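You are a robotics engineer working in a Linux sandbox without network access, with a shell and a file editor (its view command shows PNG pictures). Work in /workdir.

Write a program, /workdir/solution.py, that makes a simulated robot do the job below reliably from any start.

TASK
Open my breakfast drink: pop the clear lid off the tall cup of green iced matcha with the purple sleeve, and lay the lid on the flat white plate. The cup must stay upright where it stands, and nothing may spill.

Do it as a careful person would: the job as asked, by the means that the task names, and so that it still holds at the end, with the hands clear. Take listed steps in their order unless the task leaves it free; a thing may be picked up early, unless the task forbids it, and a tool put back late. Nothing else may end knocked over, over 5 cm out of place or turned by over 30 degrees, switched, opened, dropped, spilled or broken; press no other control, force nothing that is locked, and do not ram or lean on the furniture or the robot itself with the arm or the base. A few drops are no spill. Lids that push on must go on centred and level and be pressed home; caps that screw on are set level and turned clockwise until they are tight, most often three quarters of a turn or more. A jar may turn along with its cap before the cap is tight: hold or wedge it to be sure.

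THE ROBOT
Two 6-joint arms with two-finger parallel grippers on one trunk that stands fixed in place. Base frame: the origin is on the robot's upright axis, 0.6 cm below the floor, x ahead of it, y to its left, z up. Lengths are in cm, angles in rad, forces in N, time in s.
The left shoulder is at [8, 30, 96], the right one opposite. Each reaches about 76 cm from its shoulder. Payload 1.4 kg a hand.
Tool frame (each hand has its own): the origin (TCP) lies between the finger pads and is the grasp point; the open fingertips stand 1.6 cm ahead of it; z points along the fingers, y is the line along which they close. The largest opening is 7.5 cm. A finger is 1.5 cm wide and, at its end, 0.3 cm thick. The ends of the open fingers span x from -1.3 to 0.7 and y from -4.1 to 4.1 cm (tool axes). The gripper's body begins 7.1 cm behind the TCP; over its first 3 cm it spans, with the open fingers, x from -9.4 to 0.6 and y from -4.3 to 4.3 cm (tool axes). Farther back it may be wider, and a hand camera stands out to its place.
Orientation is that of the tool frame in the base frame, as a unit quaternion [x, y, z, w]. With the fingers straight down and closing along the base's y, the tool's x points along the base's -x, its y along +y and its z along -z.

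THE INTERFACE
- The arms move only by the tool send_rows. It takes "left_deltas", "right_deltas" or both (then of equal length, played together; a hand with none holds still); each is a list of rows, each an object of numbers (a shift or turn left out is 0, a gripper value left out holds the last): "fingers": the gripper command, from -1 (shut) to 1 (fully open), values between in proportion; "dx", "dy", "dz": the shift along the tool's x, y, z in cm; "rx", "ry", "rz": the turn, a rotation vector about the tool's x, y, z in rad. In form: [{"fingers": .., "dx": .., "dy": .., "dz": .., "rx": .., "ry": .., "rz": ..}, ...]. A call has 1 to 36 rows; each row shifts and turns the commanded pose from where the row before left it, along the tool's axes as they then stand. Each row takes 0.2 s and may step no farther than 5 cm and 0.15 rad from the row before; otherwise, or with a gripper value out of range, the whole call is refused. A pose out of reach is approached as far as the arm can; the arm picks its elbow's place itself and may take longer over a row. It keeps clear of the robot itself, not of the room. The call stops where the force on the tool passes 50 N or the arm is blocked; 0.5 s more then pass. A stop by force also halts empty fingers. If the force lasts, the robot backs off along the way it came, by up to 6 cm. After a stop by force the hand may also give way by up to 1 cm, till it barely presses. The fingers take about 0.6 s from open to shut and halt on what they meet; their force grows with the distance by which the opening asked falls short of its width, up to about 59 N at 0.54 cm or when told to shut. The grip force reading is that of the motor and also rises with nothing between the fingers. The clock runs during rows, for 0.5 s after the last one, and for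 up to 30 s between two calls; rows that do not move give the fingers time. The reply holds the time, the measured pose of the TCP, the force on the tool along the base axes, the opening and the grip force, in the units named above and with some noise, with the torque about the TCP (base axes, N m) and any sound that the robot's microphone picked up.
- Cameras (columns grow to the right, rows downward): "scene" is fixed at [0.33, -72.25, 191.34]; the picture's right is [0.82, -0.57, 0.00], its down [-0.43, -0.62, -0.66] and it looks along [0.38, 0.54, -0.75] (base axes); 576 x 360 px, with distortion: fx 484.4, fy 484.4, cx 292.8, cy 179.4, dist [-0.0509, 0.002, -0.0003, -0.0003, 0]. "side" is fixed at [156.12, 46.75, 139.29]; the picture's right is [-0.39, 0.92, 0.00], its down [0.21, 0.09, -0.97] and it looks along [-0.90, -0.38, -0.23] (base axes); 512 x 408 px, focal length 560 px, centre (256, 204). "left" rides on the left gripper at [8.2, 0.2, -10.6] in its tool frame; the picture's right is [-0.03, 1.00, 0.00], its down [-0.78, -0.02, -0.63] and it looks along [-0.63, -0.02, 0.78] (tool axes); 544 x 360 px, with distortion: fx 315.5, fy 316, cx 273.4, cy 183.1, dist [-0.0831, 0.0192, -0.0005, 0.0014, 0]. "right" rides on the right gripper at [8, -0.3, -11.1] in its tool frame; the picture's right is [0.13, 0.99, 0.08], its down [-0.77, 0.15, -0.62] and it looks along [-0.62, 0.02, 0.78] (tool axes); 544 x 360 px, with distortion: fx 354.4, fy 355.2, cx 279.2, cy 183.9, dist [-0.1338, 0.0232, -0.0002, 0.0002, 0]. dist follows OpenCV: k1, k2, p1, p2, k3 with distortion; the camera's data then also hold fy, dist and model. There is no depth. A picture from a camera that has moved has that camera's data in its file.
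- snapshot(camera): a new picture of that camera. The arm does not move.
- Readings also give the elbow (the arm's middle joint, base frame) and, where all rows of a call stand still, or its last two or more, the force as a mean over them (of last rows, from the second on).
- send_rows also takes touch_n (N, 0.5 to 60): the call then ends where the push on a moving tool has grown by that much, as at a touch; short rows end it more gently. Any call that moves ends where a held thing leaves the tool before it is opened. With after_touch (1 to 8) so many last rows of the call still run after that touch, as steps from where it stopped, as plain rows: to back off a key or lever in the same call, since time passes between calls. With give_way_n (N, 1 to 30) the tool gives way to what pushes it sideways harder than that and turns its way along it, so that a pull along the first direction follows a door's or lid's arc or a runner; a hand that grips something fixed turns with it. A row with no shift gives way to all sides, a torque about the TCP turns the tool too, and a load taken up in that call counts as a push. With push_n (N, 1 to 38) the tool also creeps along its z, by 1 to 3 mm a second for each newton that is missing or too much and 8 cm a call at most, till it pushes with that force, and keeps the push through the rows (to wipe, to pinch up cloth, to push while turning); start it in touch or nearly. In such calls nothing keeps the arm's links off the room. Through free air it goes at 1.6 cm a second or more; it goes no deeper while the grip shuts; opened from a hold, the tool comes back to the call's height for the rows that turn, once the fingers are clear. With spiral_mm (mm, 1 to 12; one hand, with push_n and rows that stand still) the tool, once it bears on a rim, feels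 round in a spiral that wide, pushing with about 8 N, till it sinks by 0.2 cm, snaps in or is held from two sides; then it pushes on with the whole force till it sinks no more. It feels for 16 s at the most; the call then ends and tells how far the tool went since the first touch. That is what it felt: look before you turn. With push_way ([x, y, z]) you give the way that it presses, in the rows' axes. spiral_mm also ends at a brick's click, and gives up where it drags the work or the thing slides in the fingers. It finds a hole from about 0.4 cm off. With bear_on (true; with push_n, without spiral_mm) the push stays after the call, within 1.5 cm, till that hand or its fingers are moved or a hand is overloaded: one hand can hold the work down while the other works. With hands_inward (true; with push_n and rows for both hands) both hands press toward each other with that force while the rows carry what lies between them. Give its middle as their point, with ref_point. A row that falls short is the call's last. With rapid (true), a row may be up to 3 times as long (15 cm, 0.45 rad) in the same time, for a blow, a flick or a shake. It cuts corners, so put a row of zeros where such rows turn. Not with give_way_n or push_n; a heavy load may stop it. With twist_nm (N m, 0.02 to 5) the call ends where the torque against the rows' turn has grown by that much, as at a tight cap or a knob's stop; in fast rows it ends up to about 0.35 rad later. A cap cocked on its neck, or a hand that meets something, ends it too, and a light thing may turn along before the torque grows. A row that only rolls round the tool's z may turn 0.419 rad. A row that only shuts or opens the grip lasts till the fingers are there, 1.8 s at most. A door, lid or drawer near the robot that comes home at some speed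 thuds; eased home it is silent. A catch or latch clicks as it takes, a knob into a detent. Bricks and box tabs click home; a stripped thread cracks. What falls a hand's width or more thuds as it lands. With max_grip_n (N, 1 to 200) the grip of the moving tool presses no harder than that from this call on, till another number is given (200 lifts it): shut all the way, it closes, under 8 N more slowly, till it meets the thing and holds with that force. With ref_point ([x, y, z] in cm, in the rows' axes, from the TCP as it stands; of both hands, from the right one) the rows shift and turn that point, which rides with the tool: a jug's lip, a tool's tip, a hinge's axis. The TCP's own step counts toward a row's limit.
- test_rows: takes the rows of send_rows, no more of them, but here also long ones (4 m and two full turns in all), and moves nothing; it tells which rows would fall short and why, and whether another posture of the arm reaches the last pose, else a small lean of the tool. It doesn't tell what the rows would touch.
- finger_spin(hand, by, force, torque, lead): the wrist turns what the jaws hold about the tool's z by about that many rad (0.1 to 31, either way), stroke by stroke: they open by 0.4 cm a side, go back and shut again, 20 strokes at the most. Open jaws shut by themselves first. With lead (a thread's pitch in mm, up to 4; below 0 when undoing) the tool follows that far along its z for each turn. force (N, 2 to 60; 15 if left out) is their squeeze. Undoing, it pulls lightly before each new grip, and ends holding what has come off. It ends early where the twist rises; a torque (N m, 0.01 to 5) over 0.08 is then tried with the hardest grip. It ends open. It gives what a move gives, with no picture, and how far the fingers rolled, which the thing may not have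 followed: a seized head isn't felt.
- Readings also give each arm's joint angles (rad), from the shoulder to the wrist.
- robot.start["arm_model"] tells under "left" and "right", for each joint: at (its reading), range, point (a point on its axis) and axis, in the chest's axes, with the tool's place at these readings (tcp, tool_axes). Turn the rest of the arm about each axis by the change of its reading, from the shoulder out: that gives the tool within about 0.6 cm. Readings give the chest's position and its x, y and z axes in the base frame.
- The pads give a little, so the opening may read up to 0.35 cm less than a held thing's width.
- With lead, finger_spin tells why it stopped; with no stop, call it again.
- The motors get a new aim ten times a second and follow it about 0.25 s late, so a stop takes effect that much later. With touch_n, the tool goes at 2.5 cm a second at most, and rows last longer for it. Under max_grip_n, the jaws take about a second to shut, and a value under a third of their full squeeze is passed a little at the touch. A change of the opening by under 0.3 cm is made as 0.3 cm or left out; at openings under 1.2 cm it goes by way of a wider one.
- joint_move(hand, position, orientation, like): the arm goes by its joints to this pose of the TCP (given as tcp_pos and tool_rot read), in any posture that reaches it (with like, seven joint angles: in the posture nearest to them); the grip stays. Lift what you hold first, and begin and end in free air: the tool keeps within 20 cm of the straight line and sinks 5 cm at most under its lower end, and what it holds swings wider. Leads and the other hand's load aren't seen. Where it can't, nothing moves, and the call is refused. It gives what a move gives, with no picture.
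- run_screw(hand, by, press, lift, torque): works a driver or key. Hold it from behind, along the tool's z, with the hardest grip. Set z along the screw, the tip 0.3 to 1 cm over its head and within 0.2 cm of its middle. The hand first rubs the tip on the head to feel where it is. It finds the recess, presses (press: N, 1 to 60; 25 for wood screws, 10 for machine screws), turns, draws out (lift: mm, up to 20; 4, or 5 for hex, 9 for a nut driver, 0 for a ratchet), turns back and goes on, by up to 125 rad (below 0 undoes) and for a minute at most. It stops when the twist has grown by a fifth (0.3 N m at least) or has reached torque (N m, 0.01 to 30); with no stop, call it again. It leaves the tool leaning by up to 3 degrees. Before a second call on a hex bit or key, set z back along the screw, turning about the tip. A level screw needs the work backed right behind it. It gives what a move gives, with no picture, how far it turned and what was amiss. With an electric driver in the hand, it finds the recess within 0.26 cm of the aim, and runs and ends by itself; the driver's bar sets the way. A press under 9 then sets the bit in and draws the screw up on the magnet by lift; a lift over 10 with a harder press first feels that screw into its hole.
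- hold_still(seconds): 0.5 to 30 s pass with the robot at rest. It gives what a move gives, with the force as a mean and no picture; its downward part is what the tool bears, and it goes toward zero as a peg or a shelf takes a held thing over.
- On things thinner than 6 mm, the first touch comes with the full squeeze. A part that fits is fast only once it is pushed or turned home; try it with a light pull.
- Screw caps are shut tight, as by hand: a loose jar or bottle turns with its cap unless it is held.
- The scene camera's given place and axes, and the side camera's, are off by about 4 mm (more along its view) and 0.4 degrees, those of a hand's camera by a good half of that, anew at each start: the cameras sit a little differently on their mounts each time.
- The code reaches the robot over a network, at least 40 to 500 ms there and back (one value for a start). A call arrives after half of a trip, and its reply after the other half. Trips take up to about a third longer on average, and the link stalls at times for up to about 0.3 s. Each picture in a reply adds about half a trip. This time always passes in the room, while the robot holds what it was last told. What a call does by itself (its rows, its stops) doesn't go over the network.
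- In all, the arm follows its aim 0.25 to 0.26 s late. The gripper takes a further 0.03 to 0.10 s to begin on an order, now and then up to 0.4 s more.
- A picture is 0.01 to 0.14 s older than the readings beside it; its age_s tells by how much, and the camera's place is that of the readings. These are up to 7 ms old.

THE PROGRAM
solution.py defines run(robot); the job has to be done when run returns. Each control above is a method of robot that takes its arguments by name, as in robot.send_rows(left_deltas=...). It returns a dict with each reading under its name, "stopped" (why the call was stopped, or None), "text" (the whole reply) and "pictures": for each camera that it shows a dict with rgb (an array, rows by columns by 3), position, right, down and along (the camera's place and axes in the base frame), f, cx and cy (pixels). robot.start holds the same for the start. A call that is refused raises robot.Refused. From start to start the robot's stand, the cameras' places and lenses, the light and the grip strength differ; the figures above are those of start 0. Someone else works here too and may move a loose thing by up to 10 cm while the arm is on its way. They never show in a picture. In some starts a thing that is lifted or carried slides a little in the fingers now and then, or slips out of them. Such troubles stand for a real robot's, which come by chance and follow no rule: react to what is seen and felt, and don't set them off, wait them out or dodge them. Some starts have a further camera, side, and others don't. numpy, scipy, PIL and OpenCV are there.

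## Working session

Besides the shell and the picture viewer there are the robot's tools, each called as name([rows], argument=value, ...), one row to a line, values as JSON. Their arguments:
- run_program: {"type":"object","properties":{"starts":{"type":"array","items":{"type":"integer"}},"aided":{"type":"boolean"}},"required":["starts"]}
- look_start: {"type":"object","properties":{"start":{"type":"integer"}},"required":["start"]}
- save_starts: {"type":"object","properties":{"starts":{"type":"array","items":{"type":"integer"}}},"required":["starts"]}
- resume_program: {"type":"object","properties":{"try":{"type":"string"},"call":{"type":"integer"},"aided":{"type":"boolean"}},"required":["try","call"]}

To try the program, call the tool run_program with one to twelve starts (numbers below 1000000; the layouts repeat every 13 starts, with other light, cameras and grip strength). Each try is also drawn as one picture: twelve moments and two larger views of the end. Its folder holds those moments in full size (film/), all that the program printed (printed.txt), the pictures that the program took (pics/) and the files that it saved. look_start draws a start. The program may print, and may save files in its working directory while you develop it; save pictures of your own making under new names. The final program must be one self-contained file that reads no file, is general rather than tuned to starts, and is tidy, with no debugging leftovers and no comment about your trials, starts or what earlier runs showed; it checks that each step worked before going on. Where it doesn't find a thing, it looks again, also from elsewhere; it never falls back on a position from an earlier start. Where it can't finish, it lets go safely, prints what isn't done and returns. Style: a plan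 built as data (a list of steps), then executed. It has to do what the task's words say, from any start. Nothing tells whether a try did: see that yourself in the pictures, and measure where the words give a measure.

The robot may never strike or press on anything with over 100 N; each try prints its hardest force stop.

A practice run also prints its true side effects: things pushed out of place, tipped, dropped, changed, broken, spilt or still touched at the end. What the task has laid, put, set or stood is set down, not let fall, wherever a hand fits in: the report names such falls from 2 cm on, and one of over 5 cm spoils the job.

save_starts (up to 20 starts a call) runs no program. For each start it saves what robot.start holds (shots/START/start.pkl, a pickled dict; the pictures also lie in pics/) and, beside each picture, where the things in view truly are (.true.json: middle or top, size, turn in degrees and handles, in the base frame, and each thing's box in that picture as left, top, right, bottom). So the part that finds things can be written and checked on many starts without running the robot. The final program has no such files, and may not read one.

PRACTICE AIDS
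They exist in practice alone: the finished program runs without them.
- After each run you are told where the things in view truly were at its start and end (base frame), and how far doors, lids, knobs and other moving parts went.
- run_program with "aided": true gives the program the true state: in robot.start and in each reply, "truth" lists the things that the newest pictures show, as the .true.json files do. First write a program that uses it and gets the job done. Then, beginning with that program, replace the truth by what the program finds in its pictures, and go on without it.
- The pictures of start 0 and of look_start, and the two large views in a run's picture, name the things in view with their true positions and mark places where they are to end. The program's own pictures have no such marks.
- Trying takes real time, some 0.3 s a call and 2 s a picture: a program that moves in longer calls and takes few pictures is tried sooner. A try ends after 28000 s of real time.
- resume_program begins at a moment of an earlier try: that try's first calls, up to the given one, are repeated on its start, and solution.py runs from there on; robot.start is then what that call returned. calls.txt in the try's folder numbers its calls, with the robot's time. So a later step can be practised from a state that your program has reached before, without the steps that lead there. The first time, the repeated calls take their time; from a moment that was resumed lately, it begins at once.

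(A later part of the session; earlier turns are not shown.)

run_program(starts=[2001,2002,2003,2004,2005,2006,2007,2008,2009,2010,2011,2012])

```text
start 2001: the program ran to its end; ended at 113 s after 79 calls; force stops 0; side effects: none; picture: runs/023_start2001/film.png
truly, at the start (base frame, cm): iced matcha cup middle [58.0, -15.4, 101.1], turned 87.0 degrees; side plate middle [52.1, 10.5, 94.5], turned 87.0 degrees; cereal bowl middle [50.8, -61.9, 97.0], turned 131.0 degrees; fork middle [44.0, -27.6, 74.3], turned 177.0 degrees; fork middle [44.2, -23.6, 74.3], turned 177.0 degrees; towel drawer middle [55.7, 47.6, 75.8], slid to 0.0 (shut 0.0, open 38.8); pudding lid middle [66.4, -41.3, 100.9], turned 102.0 degrees; chia pudding cup middle [66.4, -41.3, 97.2], turned 102.0 degrees; fork middle [44.4, -19.6, 74.3], turned 177.0 degrees; spoon middle [45.4, -0.8, 74.1], turned 177.0 degrees; white rose middle [74.8, 27.3, 96.3], turned 54.0 degrees
truly, at the end (base frame, cm): iced matcha cup middle [58.0, -15.4, 101.1], turned 87.0 degrees; sip lid middle [51.6, 11.4, 95.0], turned 113.0 degrees; side plate middle [52.1, 10.5, 94.5], turned 87.0 degrees; pudding lid middle [66.4, -41.3, 100.9], turned 102.0 degrees; chia pudding cup middle [66.4, -41.3, 97.2], turned 102.0 degrees; glass vase middle [78.2, -18.0, 104.8], turned 115.0 degrees; cutlery drawer middle [47.6, -10.3, 75.8], slid to 5.18 (shut 0.0, open 38.8); cutlery tray middle [44.7, -13.7, 74.5], turned 87.0 degrees; spoon middle [44.8, -11.7, 74.1], turned 177.0 degrees; paper straw middle [72.2, 0.5, 93.7], turned -165.0 degrees; spoon middle [45.1, -6.2, 74.1], turned 177.0 degrees; teaspoon middle [81.6, -37.0, 94.2], turned 174.0 degrees; cereal bowl middle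 [50.8, -61.9, 97.0], turned 131.0 degrees; spoon middle [45.4, -0.8, 74.1], turned 177.0 degrees; white rose middle [74.8, 27.3, 96.3], turned 54.0 degrees
truly, parts that move: towel drawer slides from 0 (shut) to 388 (open) mm: 0 at the start, 0 to 0 on the way, 0 at the end; cutlery drawer slides from 0 (shut) to 388 (open) mm: 51.8 at the start, 51.8 to 51.8 on the way, 51.8 at the end
Done: the lid lies on the plate and the cup stands upright.

start 2002: the program ran to its end; ended at 161 s after 88 calls; force stops 0; side effects: none; picture: runs/023_start2002/film.png
truly, at the start (base frame, cm): iced matcha cup middle [62.8, -18.2, 99.5], turned 86.0 degrees; cutlery drawer middle [57.8, -13.4, 74.7], slid to 0.0 (shut 0.0, open 38.0); side plate middle [57.5, 7.2, 92.9], turned 86.0 degrees; towel drawer middle [61.7, 43.5, 74.7], slid to 0.0 (shut 0.0, open 38.0); sip lid middle [62.8, -18.2, 107.3], turned 86.0 degrees
truly, at the end (base frame, cm): iced matcha cup middle [62.8, -18.2, 99.5], turned 86.0 degrees; sip lid middle [56.8, 7.9, 93.5], turned 112.0 degrees; side plate middle [57.5, 7.2, 92.9], turned 86.0 degrees; pudding lid middle [70.6, -43.8, 99.3], turned 101.0 degrees; chia pudding cup middle [70.6, -43.8, 95.7], turned 101.0 degrees; glass vase middle [85.5, -26.3, 104.0], turned 38.0 degrees; cereal bowl middle [59.8, -58.4, 95.6], turned 82.0 degrees; cutlery drawer middle [57.8, -13.4, 74.7], slid to 0.0 (shut 0.0, open 38.0); paper straw middle [81.2, -10.4, 92.2], turned -151.0 degrees; teaspoon middle [84.3, -41.9, 92.6], turned 153.0 degrees; white rose middle [79.9, 23.3, 94.9], turned 79.0 degrees; clear flower sleeve middle [86.1, 24.7, 94.4], its own corners [[90.5, 11.8, 93.4], [99.5, 36.2, 96.2], [74.2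, 37.9, 95.5], [79.8, 12.4, 93.4]], 87% lying open; white rose middle [83.7, 22.8, 95.0], turned 130.0 degrees
truly, parts that move: cutlery drawer slides from 0 (shut) to 380 (open) mm: 0 at the start, 0 to 0 on the way, 0 at the end; towel drawer slides from 0 (shut) to 380 (open) mm: 0 at the start, 0 to 0 on the way, 0 at the end
Done: the lid lies on the plate and the cup stands upright.

start 2003: the program ran to its end; ended at 135 s after 93 calls; force stops 0; side effects: none; picture: runs/023_start2003/film.png
truly, at the start (base frame, cm): iced matcha cup middle [59.2, -17.2, 99.9], turned 87.0 degrees; side plate middle [53.5, 8.1, 93.3], turned 87.0 degrees; cereal bowl middle [53.4, -66.5, 95.9], turned 63.0 degrees; towel drawer middle [57.0, 44.5, 75.0], slid to 0.0 (shut 0.0, open 38.0); pudding lid middle [67.5, -42.6, 99.7], turned 102.0 degrees; chia pudding cup middle [67.5, -42.6, 96.0], turned 102.0 degrees; white rose middle [75.2, 24.6, 95.3], turned 93.0 degrees
truly, at the end (base frame, cm): iced matcha cup middle [59.3, -17.1, 99.9], turned 86.0 degrees; sip lid middle [53.0, 9.1, 93.8], turned 110.0 degrees; side plate middle [53.5, 8.1, 93.3], turned 87.0 degrees; pudding lid middle [67.5, -42.6, 99.7], turned 102.0 degrees; glass vase middle [77.2, -21.9, 103.9], turned 103.0 degrees; chia pudding cup middle [67.5, -42.6, 96.0], turned 102.0 degrees; paper straw middle [69.5, -5.4, 92.6], turned -168.0 degrees; cutlery drawer middle [54.1, -12.4, 75.0], slid to 0.0 (shut 0.0, open 38.0); teaspoon middle [80.8, -37.8, 93.1], turned -173.0 degrees; white rose middle [75.2, 24.6, 95.3], turned 93.0 degrees
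truly, parts that move: towel drawer slides from 0 (shut) to 380 (open) mm: 0 at the start, 0 to 0 on the way, 0 at the end; cutlery drawer slides from 0 (shut) to 380 (open) mm: 0 at the start, 0 to 0 on the way, 0 at the end
Done: the lid lies on the plate and the cup stands upright.

start 2004: the program ran to its end; ended at 140 s after 87 calls; force stops 0; side effects: none; picture: runs/023_start2004/film.png
truly, at the start (base frame, cm): iced matcha cup middle [64.5, -21.2, 97.9], turned 84.0 degrees; fork middle [51.9, -32.6, 72.1], turned 174.0 degrees; fork middle [52.3, -28.7, 72.1], turned 174.0 degrees; fork middle [52.8, -24.8, 72.1], turned 174.0 degrees; cutlery tray middle [53.4, -18.9, 72.4], turned 84.0 degrees; towel drawer middle [66.0, 39.4, 73.5], slid to 0.0 (shut 0.0, open 37.3); cutlery drawer middle [56.4, -15.8, 73.5], slid to 3.39 (shut 0.0, open 37.3); side plate middle [60.4, 4.0, 91.4], turned 84.0 degrees; sip lid middle [64.5, -21.2, 105.5], turned 84.0 degrees; white rose middle [83.2, 18.8, 93.3], turned 50.0 degrees; white rose middle [82.2, 25.9, 92.1], turned 96.0 degrees; chia pudding cup middle [71.0, -46.6, 94.1], turned 99.0 degrees
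truly, at the end (base frame, cm): iced matcha cup middle [64.5, -21.2, 97.9], turned 84.0 degrees; sip lid middle [60.0, 4.9, 92.0], turned 110.0 degrees; side plate middle [60.4, 4.0, 91.4], turned 84.0 degrees; glass vase middle [79.1, -27.7, 102.0], turned 48.0 degrees; pudding lid middle [71.0, -46.6, 97.7], turned 99.0 degrees; chia pudding cup middle [71.0, -46.6, 94.1], turned 99.0 degrees; cutlery drawer middle [56.4, -15.8, 73.5], slid to 3.39 (shut 0.0, open 37.3); cutlery tray middle [53.4, -18.9, 72.4], turned 84.0 degrees; cereal bowl middle [60.9, -64.5, 93.7], turned 132.0 degrees; white rose middle [83.2, 18.8, 93.3], turned 50.0 degrees; paper straw middle [85.8, -7.9, 90.8], turned -168.0 degrees; teaspoon middle [86.0, -51.1, 91.2], turned -164.0 degrees; green cap middle [93.3, -12.5, 99.3], turned 44.0 degrees; clear flower sleeve middle [88.9, 19.8, 92.7], its own corners [[92.9, 6.9, 92.0], [102.4, 30.7, 94.8], [77.5, 33.2, 93.1], [82.4, 7.9, 91.6]], 89% lying open
truly, parts that move: towel drawer slides from 0 (shut) to 373 (open) mm: 0 at the start, 0 to 0 on the way, 0 at the end; cutlery drawer slides from 0 (shut) to 373 (open) mm: 33.9 at the start, 33.9 to 33.9 on the way, 33.9 at the end
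Done: the lid lies on the plate and the cup stands upright.

start 2005: the program ran to its end; ended at 139 s after 86 calls; force stops 0; side effects: none; picture: runs/023_start2005/film.png
truly, at the start (base frame, cm): iced matcha cup middle [58.0, -12.1, 100.7], turned 90.0 degrees; side plate middle [50.9, 13.4, 94.0], turned 90.0 degrees; cereal bowl middle [56.0, -55.8, 96.5], turned 86.0 degrees; towel drawer middle [52.8, 50.6, 75.4], slid to 0.0 (shut 0.0, open 38.8); white rose middle [72.8, 31.3, 95.8], turned 61.0 degrees; pudding lid middle [67.6, -37.7, 100.5], turned 105.0 degrees
truly, at the end (base frame, cm): iced matcha cup middle [58.0, -12.1, 100.7], turned 89.0 degrees; sip lid middle [50.4, 14.5, 94.6], turned 115.0 degrees; side plate middle [50.9, 13.4, 94.0], turned 90.0 degrees; pudding lid middle [67.6, -37.7, 100.5], turned 105.0 degrees; chia pudding cup middle [67.6, -37.7, 96.8], turned 105.0 degrees; glass vase middle [77.0, -15.8, 105.2], turned 58.0 degrees; cutlery drawer middle [52.5, -7.5, 75.4], slid to 0.0 (shut 0.0, open 38.8); paper straw middle [70.8, 4.4, 93.3], turned -178.0 degrees; cereal bowl middle [56.0, -55.8, 96.5], turned 86.0 degrees; white rose middle [72.8, 31.3, 95.8], turned 61.0 degrees; teaspoon middle [82.8, -34.9, 93.7], turned 107.0 degrees; clear flower sleeve middle [78.7, 33.1, 95.3], its own corners [[84.3, 20.3, 94.2], [91.5, 45.9, 97.2], [65.3, 45.4, 96.3], [73.3, 20.0, 94.2]], 89% lying open
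truly, parts that move: towel drawer slides from 0 (shut) to 388 (open) mm: 0 at the start, 0 to 0 on the way, 0 at the end; cutlery drawer slides from 0 (shut) to 388 (open) mm: 0 at the start, 0 to 0 on the way, 0 at the end
Done: the lid lies on the plate and the cup stands upright.

start 2006: the program ran to its end; ended at 161 s after 87 calls; force stops 0; side effects: none; picture: runs/023_start2006/film.png
truly, at the start (base frame, cm): iced matcha cup middle [67.1, -5.5, 101.1], turned 90.0 degrees; fork middle [55.4, -18.2, 74.3], turned -180.0 degrees; fork middle [55.4, -14.3, 74.3], turned -180.0 degrees; fork middle [55.4, -10.4, 74.3], turned -180.0 degrees; side plate middle [59.8, 20.0, 94.5], turned 90.0 degrees; spoon middle [55.3, 8.1, 74.1], turned -180.0 degrees; spoon middle [55.4, -2.6, 74.1], turned -180.0 degrees; cutlery tray middle [55.4, -4.6, 74.4], turned 90.0 degrees; spoon middle [55.3, 2.7, 74.1], turned -180.0 degrees; cutlery drawer middle [58.1, -1.0, 75.7], slid to 3.55 (shut 0.0, open 38.9); towel drawer middle [61.3, 57.4, 75.7], slid to 0.0 (shut 0.0, open 38.9); cereal bowl middle [66.1, -49.1, 96.8], turned 54.0 degrees
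truly, at the end (base frame, cm): iced matcha cup middle [67.2, -5.5, 101.1], turned 89.0 degrees; sip lid middle [59.9, 20.7, 95.0], turned 114.0 degrees; side plate middle [59.8, 20.0, 94.5], turned 90.0 degrees; pudding lid middle [77.0, -31.0, 100.9], turned 105.0 degrees; chia pudding cup middle [77.0, -31.0, 97.2], turned 105.0 degrees; glass vase middle [90.4, -8.0, 106.5], turned 68.0 degrees; paper straw middle [77.8, 9.3, 93.7], turned -169.0 degrees; cutlery drawer middle [58.1, -1.0, 75.7], slid to 3.55 (shut 0.0, open 38.9); cereal bowl middle [66.1, -49.1, 96.8], turned 54.0 degrees; cutlery tray middle [55.4, -4.6, 74.4], turned 90.0 degrees; white rose middle [81.6, 38.2, 96.3], turned 60.0 degrees
truly, parts that move: cutlery drawer slides from 0 (shut) to 389 (open) mm: 35.5 at the start, 35.5 to 35.5 on the way, 35.5 at the end; towel drawer slides from 0 (shut) to 389 (open) mm: 0 at the start, 0 to 0 on the way, 0 at the end
Done: the lid lies on the plate and the cup stands upright.

start 2007: the program ran to its end; ended at 132 s after 96 calls; force stops 0; side effects: none; picture: runs/023_start2007/film.png
truly, at the start (base frame, cm): iced matcha cup middle [67.2, -3.3, 100.5], turned 93.0 degrees; side plate middle [58.7, 21.7, 93.9], turned 93.0 degrees; towel drawer middle [58.4, 58.8, 75.3], slid to 0.0 (shut 0.0, open 38.6); cutlery drawer middle [61.5, 1.0, 75.3], slid to 0.0 (shut 0.0, open 38.6)
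truly, at the end (base frame, cm): iced matcha cup middle [67.0, -3.1, 100.5], turned 93.0 degrees; sip lid middle [58.5, 21.7, 94.4], turned 122.0 degrees; side plate middle [58.7, 21.7, 93.9], turned 93.0 degrees; pudding lid middle [78.2, -28.1, 100.3], turned 108.0 degrees; glass vase middle [82.8, -6.3, 105.0], turned 95.0 degrees; chia pudding cup middle [78.2, -28.1, 96.6], turned 108.0 degrees; paper straw middle [77.3, 8.9, 93.1], turned 156.0 degrees; teaspoon middle [89.4, -24.4, 93.5], turned 151.0 degrees; cutlery drawer middle [61.5, 1.0, 75.3], slid to 0.0 (shut 0.0, open 38.6); white rose middle [79.4, 40.7, 95.7], turned 61.0 degrees
truly, parts that move: towel drawer slides from 0 (shut) to 386 (open) mm: 0 at the start, 0 to 0 on the way, 0 at the end; cutlery drawer slides from 0 (shut) to 386 (open) mm: 0 at the start, 0 to 0 on the way, 0 at the end
Done: the lid lies on the plate and the cup stands upright.

start 2008: the program ran to its end; ended at 320 s after 146 calls; force stops 0; side effects: none; picture: runs/023_start2008/film.png
truly, at the start (base frame, cm): iced matcha cup middle [60.0, -8.0, 98.8], turned 95.0 degrees; fork middle [46.8, -22.0, 72.7], turned -175.0 degrees; fork middle [46.5, -18.1, 72.7], turned -175.0 degrees; fork middle [46.1, -14.1, 72.7], turned -175.0 degrees; spoon middle [45.5, -6.2, 72.4], turned -175.0 degrees; cutlery tray middle [45.6, -8.2, 72.8], turned 95.0 degrees; cutlery drawer middle [48.0, -4.5, 74.0], slid to 6.33 (shut 0.0, open 38.0); spoon middle [45.0, -0.8, 72.4], turned -175.0 degrees; cereal bowl middle [56.6, -51.8, 94.9], turned 113.0 degrees; spoon middle [44.6, 4.6, 72.4], turned -175.0 degrees; towel drawer middle [49.6, 52.8, 74.0], slid to 0.0 (shut 0.0, open 38.0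); sip lid middle [60.0, -8.0, 106.6], turned 95.0 degrees; side plate middle [50.9, 16.3, 92.3], turned 95.0 degrees; chia pudding cup middle [71.6, -32.1, 95.0], turned 110.0 degrees; white rose middle [68.1, 42.5, 93.0], turned 107.0 degrees; pudding lid middle [71.6, -32.1, 98.6], turned 110.0 degrees
truly, at the end (base frame, cm): iced matcha cup middle [60.0, -8.0, 98.8], turned 95.0 degrees; sip lid middle [60.0, -8.0, 106.6], turned 95.0 degrees; side plate middle [50.9, 16.3, 92.3], turned 95.0 degrees; pudding lid middle [71.6, -32.1, 98.6], turned 110.0 degrees; paper straw middle [72.1, 4.3, 91.6], turned -155.0 degrees; cutlery drawer middle [48.0, -4.5, 74.0], slid to 6.33 (shut 0.0, open 38.0); chia pudding cup middle [71.6, -32.1, 95.0], turned 110.0 degrees; cutlery tray middle [45.6, -8.2, 72.8], turned 95.0 degrees; spoon middle [45.5, -6.2, 72.4], turned -175.0 degrees; spoon middle [45.0, -0.8, 72.4], turned -175.0 degrees; white rose middle [70.6, 35.6, 94.3], turned 85.0 degrees; spoon middle [44.6, 4.6, 72.4], turned -175.0 degrees; glass vase middle [86.4, -12.1, 104.1], turned 65.0 degrees; clear flower sleeve middle [76.6, 37.7, 93.7], its own corners [[83.0, 25.5, 92.6], [88.1, 51.0, 95.6], [62.8, 48.9, 95.2], [72.2, 24.6, 92.7]], 88% lying open; cereal bowl middle [56.6, -51.8, 94.9], turned 113.0 degrees; white rose middle [74.3, 35.5, 94.2], turned 150.0 degrees
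truly, parts that move: cutlery drawer slides from 0 (shut) to 380 (open) mm: 63.3 at the start, 63.3 to 63.3 on the way, 63.3 at the end; towel drawer slides from 0 (shut) to 380 (open) mm: 0 at the start, 0 to 0 on the way, 0 at the end
Could not sight the cup from the right: the right hand gets no clear view of the cup.
Could not sight the cup from the right: the right hand gets no clear view of the cup.
Could not sight the cup from the right: the right hand gets no clear view of the cup.
Could not sight the cup from the right: the right hand gets no clear view of the cup.
Could not sight the cup from the right: the right hand gets no clear view of the cup.
Could not sight the cup from the right: the right hand gets no clear view of the cup.
Not done: sight the cup from the right, hold the cup, pinch the rim, pop the lid off, carry the lid over the plate, lay the lid on the plate, let go of the cup, check the cup, check the lid.

start 2009: the program ran to its end; ended at 127 s after 78 calls; force stops 0; side effects: none; picture: runs/023_start2009/film.png
truly, at the start (base frame, cm): iced matcha cup middle [55.8, -17.3, 96.7], turned 85.0 degrees; side plate middle [50.9, 7.5, 90.4], turned 85.0 degrees; cereal bowl middle [54.1, -59.3, 92.5], turned 118.0 degrees; pudding lid middle [63.0, -42.4, 96.5], turned 100.0 degrees; chia pudding cup middle [63.0, -42.4, 93.0], turned 100.0 degrees; towel drawer middle [55.4, 42.8, 72.5], slid to 0.0 (shut 0.0, open 37.0); sip lid middle [55.8, -17.3, 104.3], turned 85.0 degrees; white rose middle [73.1, 23.0, 92.3], turned 51.0 degrees; white rose middle [71.8, 30.0, 91.0], turned 98.0 degrees
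truly, at the end (base frame, cm): iced matcha cup middle [55.8, -17.3, 96.7], turned 85.0 degrees; sip lid middle [50.6, 8.3, 90.9], turned 109.0 degrees; side plate middle [50.9, 7.5, 90.4], turned 85.0 degrees; glass vase middle [70.4, -19.6, 101.3], turned 49.0 degrees; pudding lid middle [63.0, -42.4, 96.5], turned 100.0 degrees; chia pudding cup middle [63.0, -42.4, 93.0], turned 100.0 degrees; cutlery drawer middle [50.9, -12.5, 72.5], slid to 0.0 (shut 0.0, open 37.0); teaspoon middle [75.1, -37.0, 90.1], turned 114.0 degrees; white rose middle [73.1, 23.0, 92.3], turned 51.0 degrees; paper straw middle [74.7, -7.1, 89.7], turned -176.0 degrees; cereal bowl middle [54.1, -59.3, 92.5], turned 118.0 degrees; clear flower sleeve middle [78.7, 24.2, 91.8], its own corners [[82.9, 11.5, 90.8], [91.8, 35.1, 94.1], [67.4, 37.1, 92.6], [72.4, 12.3, 90.6]], 87% lying open; white rose middle [76.5, 22.5, 92.3], turned 115.0 degrees; white rose middle [74.4, 26.8, 91.0], turned 95.0 degrees; white rose middle [71.8, 30.0, 91.0], turned 98.0 degrees
truly, parts that move: towel drawer slides from 0 (shut) to 370 (open) mm: 0 at the start, 0 to 0 on the way, 0 at the end; cutlery drawer slides from 0 (shut) to 370 (open) mm: 0 at the start, 0 to 0 on the way, 0 at the end
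Done: the lid lies on the plate and the cup stands upright.

start 2010: the program ran to its end; ended at 163 s after 94 calls; force stops 0; side effects: none; picture: runs/023_start2010/film.png
truly, at the start (base frame, cm): iced matcha cup middle [59.9, -9.9, 100.5], turned 94.0 degrees; side plate middle [51.0, 15.0, 93.9], turned 94.0 degrees; towel drawer middle [50.2, 52.3, 75.1], slid to 0.0 (shut 0.0, open 38.8); cereal bowl middle [63.8, -58.0, 96.1], turned 138.0 degrees; white rose middle [71.6, 34.5, 95.6], turned 65.0 degrees
truly, at the end (base frame, cm): iced matcha cup middle [60.0, -9.9, 100.5], turned 94.0 degrees; sip lid middle [50.6, 15.9, 94.4], turned 118.0 degrees; side plate middle [51.0, 15.0, 93.9], turned 94.0 degrees; glass vase middle [76.0, -15.4, 105.7], turned 65.0 degrees; pudding lid middle [71.3, -34.7, 100.3], turned 109.0 degrees; chia pudding cup middle [71.3, -34.7, 96.6], turned 109.0 degrees; paper straw middle [75.6, -1.2, 93.1], turned -127.0 degrees; cutlery drawer middle [54.2, -5.7, 75.1], slid to 0.0 (shut 0.0, open 38.8); teaspoon middle [86.5, -29.5, 93.5], turned 167.0 degrees; white rose middle [71.6, 34.5, 95.6], turned 65.0 degrees; clear flower sleeve middle [77.2, 36.6, 95.1], its own corners [[83.6, 24.3, 93.8], [89.1, 50.2, 97.4], [64.2, 48.5, 96.3], [72.7, 23.3, 94.0]], 88% lying open; cereal bowl middle [63.8, -58.0, 96.1], turned 138.0 degrees
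truly, parts that move: towel drawer slides from 0 (shut) to 388 (open) mm: 0 at the start, 0 to 0 on the way, 0 at the end; cutlery drawer slides from 0 (shut) to 388 (open) mm: 0 at the start, 0 to 0 on the way, 0 at the end
Done: the lid lies on the plate and the cup stands upright.

start 2011: the program ran to its end; ended at 162 s after 92 calls; force stops 0; side effects: spilled 4 ml or g; drink was pushed out of place; something was spilt; picture: runs/023_start2011/film.png
truly, at the start (base frame, cm): iced matcha cup middle [62.1, -0.2, 101.1], turned 96.0 degrees; side plate middle [52.1, 24.5, 94.4], turned 96.0 degrees; spoon middle [45.8, 11.8, 73.9], turned -174.0 degrees; spoon middle [46.4, 6.4, 73.9], turned -174.0 degrees; cereal bowl middle [64.2, -48.1, 96.6], turned 74.0 degrees; cutlery drawer middle [49.5, 3.0, 75.5], slid to 6.71 (shut 0.0, open 39.0); spoon middle [47.0, 1.1, 73.9], turned -174.0 degrees; sip lid middle [62.2, -0.2, 109.1], turned 96.0 degrees
truly, at the end (base frame, cm): iced matcha cup middle [60.6, -3.5, 101.1], turned -32.0 degrees; sip lid middle [52.3, 24.7, 94.9], turned 123.0 degrees; side plate middle [52.1, 24.5, 94.4], turned 96.0 degrees; pudding lid middle [74.8, -24.6, 100.8], turned 111.0 degrees; chia pudding cup middle [74.8, -24.6, 97.1], turned 111.0 degrees; glass vase middle [83.7, -8.7, 104.9], turned 43.0 degrees; fork middle [48.3, -10.6, 74.0], turned -173.0 degrees; fork middle [48.7, -14.4, 74.0], turned -173.0 degrees; fork middle [47.9, -6.7, 74.0], turned -173.0 degrees; cutlery drawer middle [49.5, 3.0, 75.5], slid to 6.71 (shut 0.0, open 39.0); cutlery tray middle [47.2, -0.8, 74.3], turned 96.0 degrees; cereal bowl middle [64.2, -48.1, 96.6], turned 74.0 degrees; teaspoon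 middle [91.7, -18.9, 94.1], turned -164.0 degrees; white rose middle [71.8, 45.0, 96.0], turned 73.0 degrees; spoon middle [45.8, 11.8, 73.9], turned -174.0 degrees; paper straw middle [77.5, 20.0, 93.6], turned 177.0 degrees
truly, parts that move: cutlery drawer slides from 0 (shut) to 390 (open) mm: 67.1 at the start, 67.1 to 67.1 on the way, 67.1 at the end
Done: the lid lies on the plate and the cup stands upright.

start 2012: the program ran to its end; ended at 117 s after 85 calls; force stops 0; side effects: none; picture: runs/023_start2012/film.png
truly, at the start (base frame, cm): iced matcha cup middle [56.6, -17.7, 101.1], turned 83.0 degrees; cereal bowl middle [47.9, -65.5, 96.8], turned 115.0 degrees; side plate middle [52.5, 8.6, 94.4], turned 83.0 degrees; pudding lid middle [63.3, -44.3, 100.9], turned 98.0 degrees; chia pudding cup middle [63.3, -44.3, 97.2], turned 98.0 degrees; towel drawer middle [58.6, 45.5, 75.7], slid to 0.0 (shut 0.0, open 38.9); sip lid middle [56.6, -17.7, 109.1], turned 83.0 degrees
truly, at the end (base frame, cm): iced matcha cup middle [56.6, -17.4, 101.1], turned 83.0 degrees; sip lid middle [52.4, 9.4, 95.0], turned 111.0 degrees; side plate middle [52.5, 8.6, 94.4], turned 83.0 degrees; pudding lid middle [63.3, -44.3, 100.9], turned 98.0 degrees; chia pudding cup middle [63.3, -44.3, 97.2], turned 98.0 degrees; glass vase middle [72.7, -22.9, 105.5], turned 117.0 degrees; cutlery drawer middle [51.8, -12.5, 75.7], slid to 0.0 (shut 0.0, open 38.9); white rose middle [76.4, 24.0, 96.2], turned 61.0 degrees; paper straw middle [73.2, -2.9, 93.7], turned -156.0 degrees; teaspoon middle [79.8, -43.7, 94.2], turned 153.0 degrees; cereal bowl middle [47.9, -65.5, 96.8], turned 115.0 degrees; clear flower sleeve middle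 [82.6, 25.2, 95.7], its own corners [[86.5, 11.7, 94.3], [96.5, 36.6, 97.3], [71.9, 39.4, 97.1], [75.5, 12.9, 94.7]], 87% lying open; white rose middle [77.8, 28.0, 95.0], turned 93.0 degrees; white rose middle [79.8, 24.1, 96.1], turned 149.0 degrees
truly, parts that move: towel drawer slides from 0 (shut) to 389 (open) mm: 0 at the start, 0 to 0 on the way, 0 at the end; cutlery drawer slides from 0 (shut) to 389 (open) mm: 0 at the start, 0 to 0 on the way, 0 at the end
Done: the lid lies on the plate and the cup stands upright.
```

```bash
cd /workdir; cat src/a_head.py src/b_vision.py
```

```text
"""Pop the lid off the iced matcha and lay it on the flat white plate.

The right hand holds the cup down by its narrow foot. The left hand pinches the
lid's rim, peels it off and lays it down. Lengths are in cm, angles in rad.
"""
import re
from collections import namedtuple
from functools import partial
from itertools import chain

import cv2
import numpy as np
from scipy.optimize import least_squares
from scipy.signal import find_peaks
from scipy.spatial.transform import Rotation

UP = np.array([0., 0., 1.])
QUARTER = np.pi / 2

# The things. Heights count from the counter.
PURPLE = (5.605, 10.853)
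SLEEVE_MIDDLE, SLEEVE_RADIUS = 8.229, 4.03
FOOT_RADIUS, TAPER = 3.09, .1
CHEQUER_HEIGHT, CHEQUER_STEP = 4.94, np.pi / 20
RIM_HEIGHT, LID_RADIUS, DOME_RADIUS, DOME_SLOPE = 14.9, 5.25, 4.87, 2.2
PLATE_HEIGHT, PLATE_RADII, SEAL_HEIGHT = 2., (9., 12.), 1.2

# The hand and the arm.
RAISED, HOLD_PITCH = 120., .335
WIDEST, EMPTY = 7.5, .25
FINGERTIP = np.array([.5, 4.15, 1.6])
JOINT_STIFFNESS = np.array([80., 80., 80., 10., 10., 10.]) * 100  # N cm per rad
JOINT_DRAG = np.array([.0025, .002, .0045, .005, .0045, .005])
JOINT_PLAY = np.array([.01, .01, .01, .06, .06, .06])

# Views of the cup: the height aimed at, the camera's distance, the hand's pitch and its roll.
ROLLED_RIGHT, LEVEL, ROLLED_LEFT = (16, 33, .3, -QUARTER), (7.5, 30, .7, 0), (14, 30, .3, QUARTER)


class Trouble(Exception):
    """A step did not work."""


def unit(v):
    return np.asarray(v, float) / np.linalg.norm(v)


def leg(hypotenuse, other):
    return np.sqrt(hypotenuse ** 2 - other ** 2)


def heading(yaw):
    return np.array([np.cos(yaw), np.sin(yaw), 0.])


def bearing(v):
    return np.arctan2(v[1], v[0])


def tool_axes(yaw, pitch, roll=0.):
    """Fingers toward `yaw`, pitched down. With no roll the camera hangs below them."""
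    z = heading(yaw) * np.cos(pitch) - UP * np.sin(pitch)
    y = heading(yaw + QUARTER)
    return np.column_stack([np.cross(y, z), y, z]) @ Rotation.from_rotvec(roll * UP).as_matrix()


def turn_between(a, b):
    """The rotation vector, in base axes, that takes axes `a` to axes `b`."""
    return Rotation.from_matrix(b @ a.T).as_rotvec()


# ---------------------------------------------------------------- seeing

class View:
    """A picture together with the place and the lens of its camera."""

    def __init__(self, picture):
        self.rgb = np.asarray(picture['rgb']).astype(np.float32)
        self.place = np.array(picture['position'], float)
        u, _, vt = np.linalg.svd(np.column_stack([picture[k] for k in ('right', 'down', 'along')]))
        self.axes = u @ vt
        self.lens = np.array([[picture['f'], 0, picture['cx']],
                              [0, picture.get('fy', picture['f']), picture['cy']], [0, 0, 1.]])
        self.dist = np.array(picture.get('dist', np.zeros(5)), float)

    def project(self, points):
        c = (points - self.place) @ self.axes
        depth = np.maximum(c[..., 2], 1e-3)
        x, y = c[..., 0] / depth, c[..., 1] / depth
        k1, k2, p1, p2, k3 = self.dist
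        r2 = np.minimum(x * x + y * y, 2.)
        gain = 1 + r2 * (k1 + r2 * (k2 + r2 * k3))
        u = x * gain + 2 * p1 * x * y + p2 * (r2 + 2 * x * x)
        v = y * gain + 2 * p2 * x * y + p1 * (r2 + 2 * y * y)
        return np.stack([u, v], -1) * self.lens.diagonal()[:2] + self.lens[:2, 2]

    def rays(self, pixels):
        flat = cv2.undistortPoints(np.asarray(pixels, float).reshape(-1, 1, 2), self.lens, self.dist)
        rays = np.column_stack([flat[:, 0], np.ones(len(flat))]) @ self.axes.T
        return rays / np.linalg.norm(rays, axis=1, keepdims=True)

    def sample(self, pixels, image=None):
        pixels = pixels.astype(np.float32)
        return cv2.remap(self.rgb if image is None else image, pixels[..., 0], pixels[..., 1],
                         cv2.INTER_LINEAR, borderMode=cv2.BORDER_REPLICATE)

    def inside(self, pixels, margin=3):
        limit = np.array(self.rgb.shape[1::-1]) - 1 - margin
        return ((pixels >= margin) & (pixels <= limit)).all(-1)


def largest_patch(mask):
    count, labels, stats, _ = cv2.connectedComponentsWithStats(mask.astype(np.uint8))
    return labels == 1 + stats[1:, cv2.CC_STAT_AREA].argmax() if count > 1 else labels > 0


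def camera_seat(opened, shut, place, axes):
    """Where a hand's camera truly sits in the tool frame, from the outline of the open fingertips."""
    across, along = np.arange(-2, 2, .02), np.arange(-1, 3.2, .02)
    tips = []
    for sign in (-1, 1):
        y, z = np.meshgrid(sign * (FINGERTIP[1] + across), along)
        grid = np.stack([np.full_like(y, FINGERTIP[0]), y, z], -1)
        pixels = opened.project(opened.place + (grid - place) @ axes @ opened.axes.T)
        ratio = (opened.sample(pixels).mean(2) + 2) / (shut.sample(pixels).mean(2) + 2)
        ratio = cv2.GaussianBlur(ratio, (0, 0), 1)
        backdrop, dark = np.median(ratio[along > 2.4]), np.percentile(ratio, 3)
        finger = largest_patch(ratio < (backdrop + dark) / 2)
        end = np.flatnonzero(finger.sum(1) >= 6).max(initial=0)
        if dark > .7 * backdrop or end < 50:
            return None
        outer = across[::-1][finger[end - 50:end - 10, ::-1].argmax(1)].mean()
        tips.append([FINGERTIP[0], sign * (FINGERTIP[1] + outer), along[end]])
    scale = 2 * FINGERTIP[1] / (tips[1][1] - tips[0][1])
    seat = FINGERTIP * [1, 0, 1] + scale * (place - np.mean(tips, 0))
    return seat if np.linalg.norm(seat - place) < 1.5 else None


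CupFit = namedtuple('CupFit', 'middle axis exact')


def purpleness(rgb):
    log = np.log(rgb + 8.)
    return np.minimum(log[..., 0], log[..., 2]) - log[..., 1]


def on_sleeve(view, middle, axis, angle, height):
    """Pixels of points on the sleeve; the angle counts from the side that faces the camera."""
    right = unit(np.cross(axis, view.place - middle))
    outward = np.cos(angle)[..., None] * np.cross(right, axis) + np.sin(angle)[..., None] * right
    rise = np.asarray(height - SLEEVE_MIDDLE)[..., None]
    return view.project(middle + rise * axis + (SLEEVE_RADIUS + TAPER * rise) * outward)


def sleeve_outline(view, middle, axis, count=24):
    """Pixels and outward normals along the purple's lower, right, upper and left border."""
    rise = (view.place - middle) @ axis
    distance = np.linalg.norm(view.place - middle - rise * axis)
    limit = np.arccos(np.clip((SLEEVE_RADIUS + TAPER * rise) / distance, -.9, .9))
    arc, one = np.arcsin(np.linspace(-.9, .9, count) * np.sin(limit)), np.ones(count)
    side = np.linspace(PURPLE[0] + .5, PURPLE[1] - .5, count)
    angle, height = np.r_[arc, limit * one, -arc, -limit * one], np.r_[PURPLE[0] * one, side, PURPLE[1] * one, side]
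    outline = on_sleeve(view, middle, axis, angle, height)
    way = on_sleeve(view, middle, axis, angle + np.repeat([.01, 0, -.01, 0], count),
                    height + np.repeat([0, .05, 0, -.05], count)) - outline
    return outline, way[:, ::-1] * [-1, 1] / (np.linalg.norm(way, axis=1, keepdims=True) + 1e-12)


def sleeve_edges(view, outline, normals, reach, purple):
    """Where the purple ends in a clear edge along each normal; NaN where it doesn't."""
    steps = np.arange(-reach - 4, reach + 4.01, .25)
    lines = outline[:, None] + steps[None, :, None] * normals[:, None]
    profiles = np.mean([view.sample(lines + k * normals[:, None, ::-1] * [1, -1]) for k in (-1, 0, 1)], 0)
    ends = np.cumsum(np.clip(purpleness(profiles) / purple - .5, -.5, .5), axis=1).argmax(1)
    found = np.full(len(outline), np.nan)
    for i, (profile, j) in enumerate(zip(profiles, ends)):
        if not (14 <= j < len(steps) - 14 and view.inside(lines[i, j])):
            continue
        inner = profile[j - 13:j - 7].mean(0)
        change = profile[j + 8:j + 14].mean(0) - inner
        if np.linalg.norm(change) > 6:
            mix = np.clip((profile[j - 10:j + 11] - inner) @ change / (change @ change), 0, 1)
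            found[i] = steps[j + 10] + .125 - .25 * mix.sum()
    return outline + found[:, None] * normals


def chequer_corners(view, middle, axis):
    """Pixels and angles of the corners in the chequered band under the purple."""
    angles, heights = np.meshgrid(np.arange(-1.15, 1.15, .004), CHEQUER_HEIGHT + np.arange(-.5, .5, .015))
    pixels = on_sleeve(view, middle, axis, angles, heights)
    band = np.log(view.sample(pixels)[..., 0] + 8)
    quadrants = np.sign(np.arange(-14., 15)) / 14
    cross = np.abs(cv2.sepFilter2D(band, -1, quadrants, quadrants)) * view.inside(pixels, 5)
    strength = cross.max(0)
    peaks, _ = find_peaks(strength, height=max(.2, .4 * strength.max()), distance=25)
    return pixels[cross.argmax(0)[peaks], peaks], angles[0, peaks]


def fit_cup(view, size=1., middle=None):
    """The cup's pose from its sleeve, or None. The fit is `exact` where the chequered band shows."""
    tint = purpleness(cv2.GaussianBlur(view.rgb, (0, 0), 1))
    mask = ((tint > .13) & (view.rgb.max(2) > 14)).astype(np.uint8)
    mask = cv2.morphologyEx(mask, cv2.MORPH_OPEN, np.ones((3, 3)))
    mask = largest_patch(cv2.morphologyEx(mask, cv2.MORPH_CLOSE, np.ones((5, 5))))
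    if mask.sum() < 50:
        return None
    purple, focal = np.percentile(tint[mask], 70), view.lens[0, 0]
    if middle is None:
        rays = view.rays(np.argwhere(mask)[:, ::-1])
        ray = unit(rays.mean(0))
        spread = np.ptp(np.percentile(rays @ unit(np.cross(ray, UP)), [1, 99])) + 2 / focal
        middle = view.place + ray * (2 * SLEEVE_RADIUS / spread - 3) + 3 * heading(bearing(ray))
    span = focal * 2 * SLEEVE_RADIUS / np.linalg.norm(middle - view.place)
    state = np.r_[middle, 0, 0, 0]  # middle, tilt, and the turn of the chequered band

    def pose(state):
        return view, state[:3], unit([*state[3:5], 1])

    def edge_misses(state):
        return np.nan_to_num(((sleeve_outline(*pose(state))[0] - edges) * normals).sum(1))

    def corner_misses(state):
        return on_sleeve(*pose(state), angles + state[5], CHEQUER_HEIGHT) - corners

    def misses(state):
        # A sheen blurs the two sides, so they count for little where the corners show.
        weights = np.repeat([1, .05, 1, .05], len(edges) // 4) if len(angles) >= 8 else 1
        return np.r_[weights * edge_misses(state), 1.5 * corner_misses(state).ravel(), state[3:5] * (3 if fine else 3000)]

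    corners, angles = np.zeros((0, 2)), np.zeros(0)
    for reach, tolerance in ((.3 * span, 5), (.2 * span, 3), (.1 * span, 1.5), (5, 1), (3, .5), (3, .4)):
        outline, normals = sleeve_outline(*pose(state))
        edges = sleeve_edges(view, outline, normals, max(3, round(reach)), purple)
        if np.isfinite(edges[:, 0]).sum() < 20:
            return None
        fine = span > 55 and tolerance <= 1.5
        if fine and tolerance <= 1:
            corners, found = chequer_corners(*pose(state))
            angles = np.cumsum(np.round(np.diff(found, prepend=found[:1]) / CHEQUER_STEP)) * CHEQUER_STEP
            state[5] = np.median(found - angles) if len(found) else 0
        state = least_squares(misses, state, loss='cauchy', f_scale=tolerance, x_scale=[1, 1, 1, .1, .1, .1]).x
    seen = (np.isfinite(edges[:, 0]) & (np.abs(edge_misses(state)) < 1)).reshape(4, -1).mean(1)
    exact = (np.linalg.norm(corner_misses(state), axis=1) < 1).sum() >= 7
    #DBG
    if seen[::2].min() < (.2 if exact else .5):
        return None
    _, middle, axis = pose(state)
    return CupFit(view.place + size * (middle - view.place), axis, exact)
```

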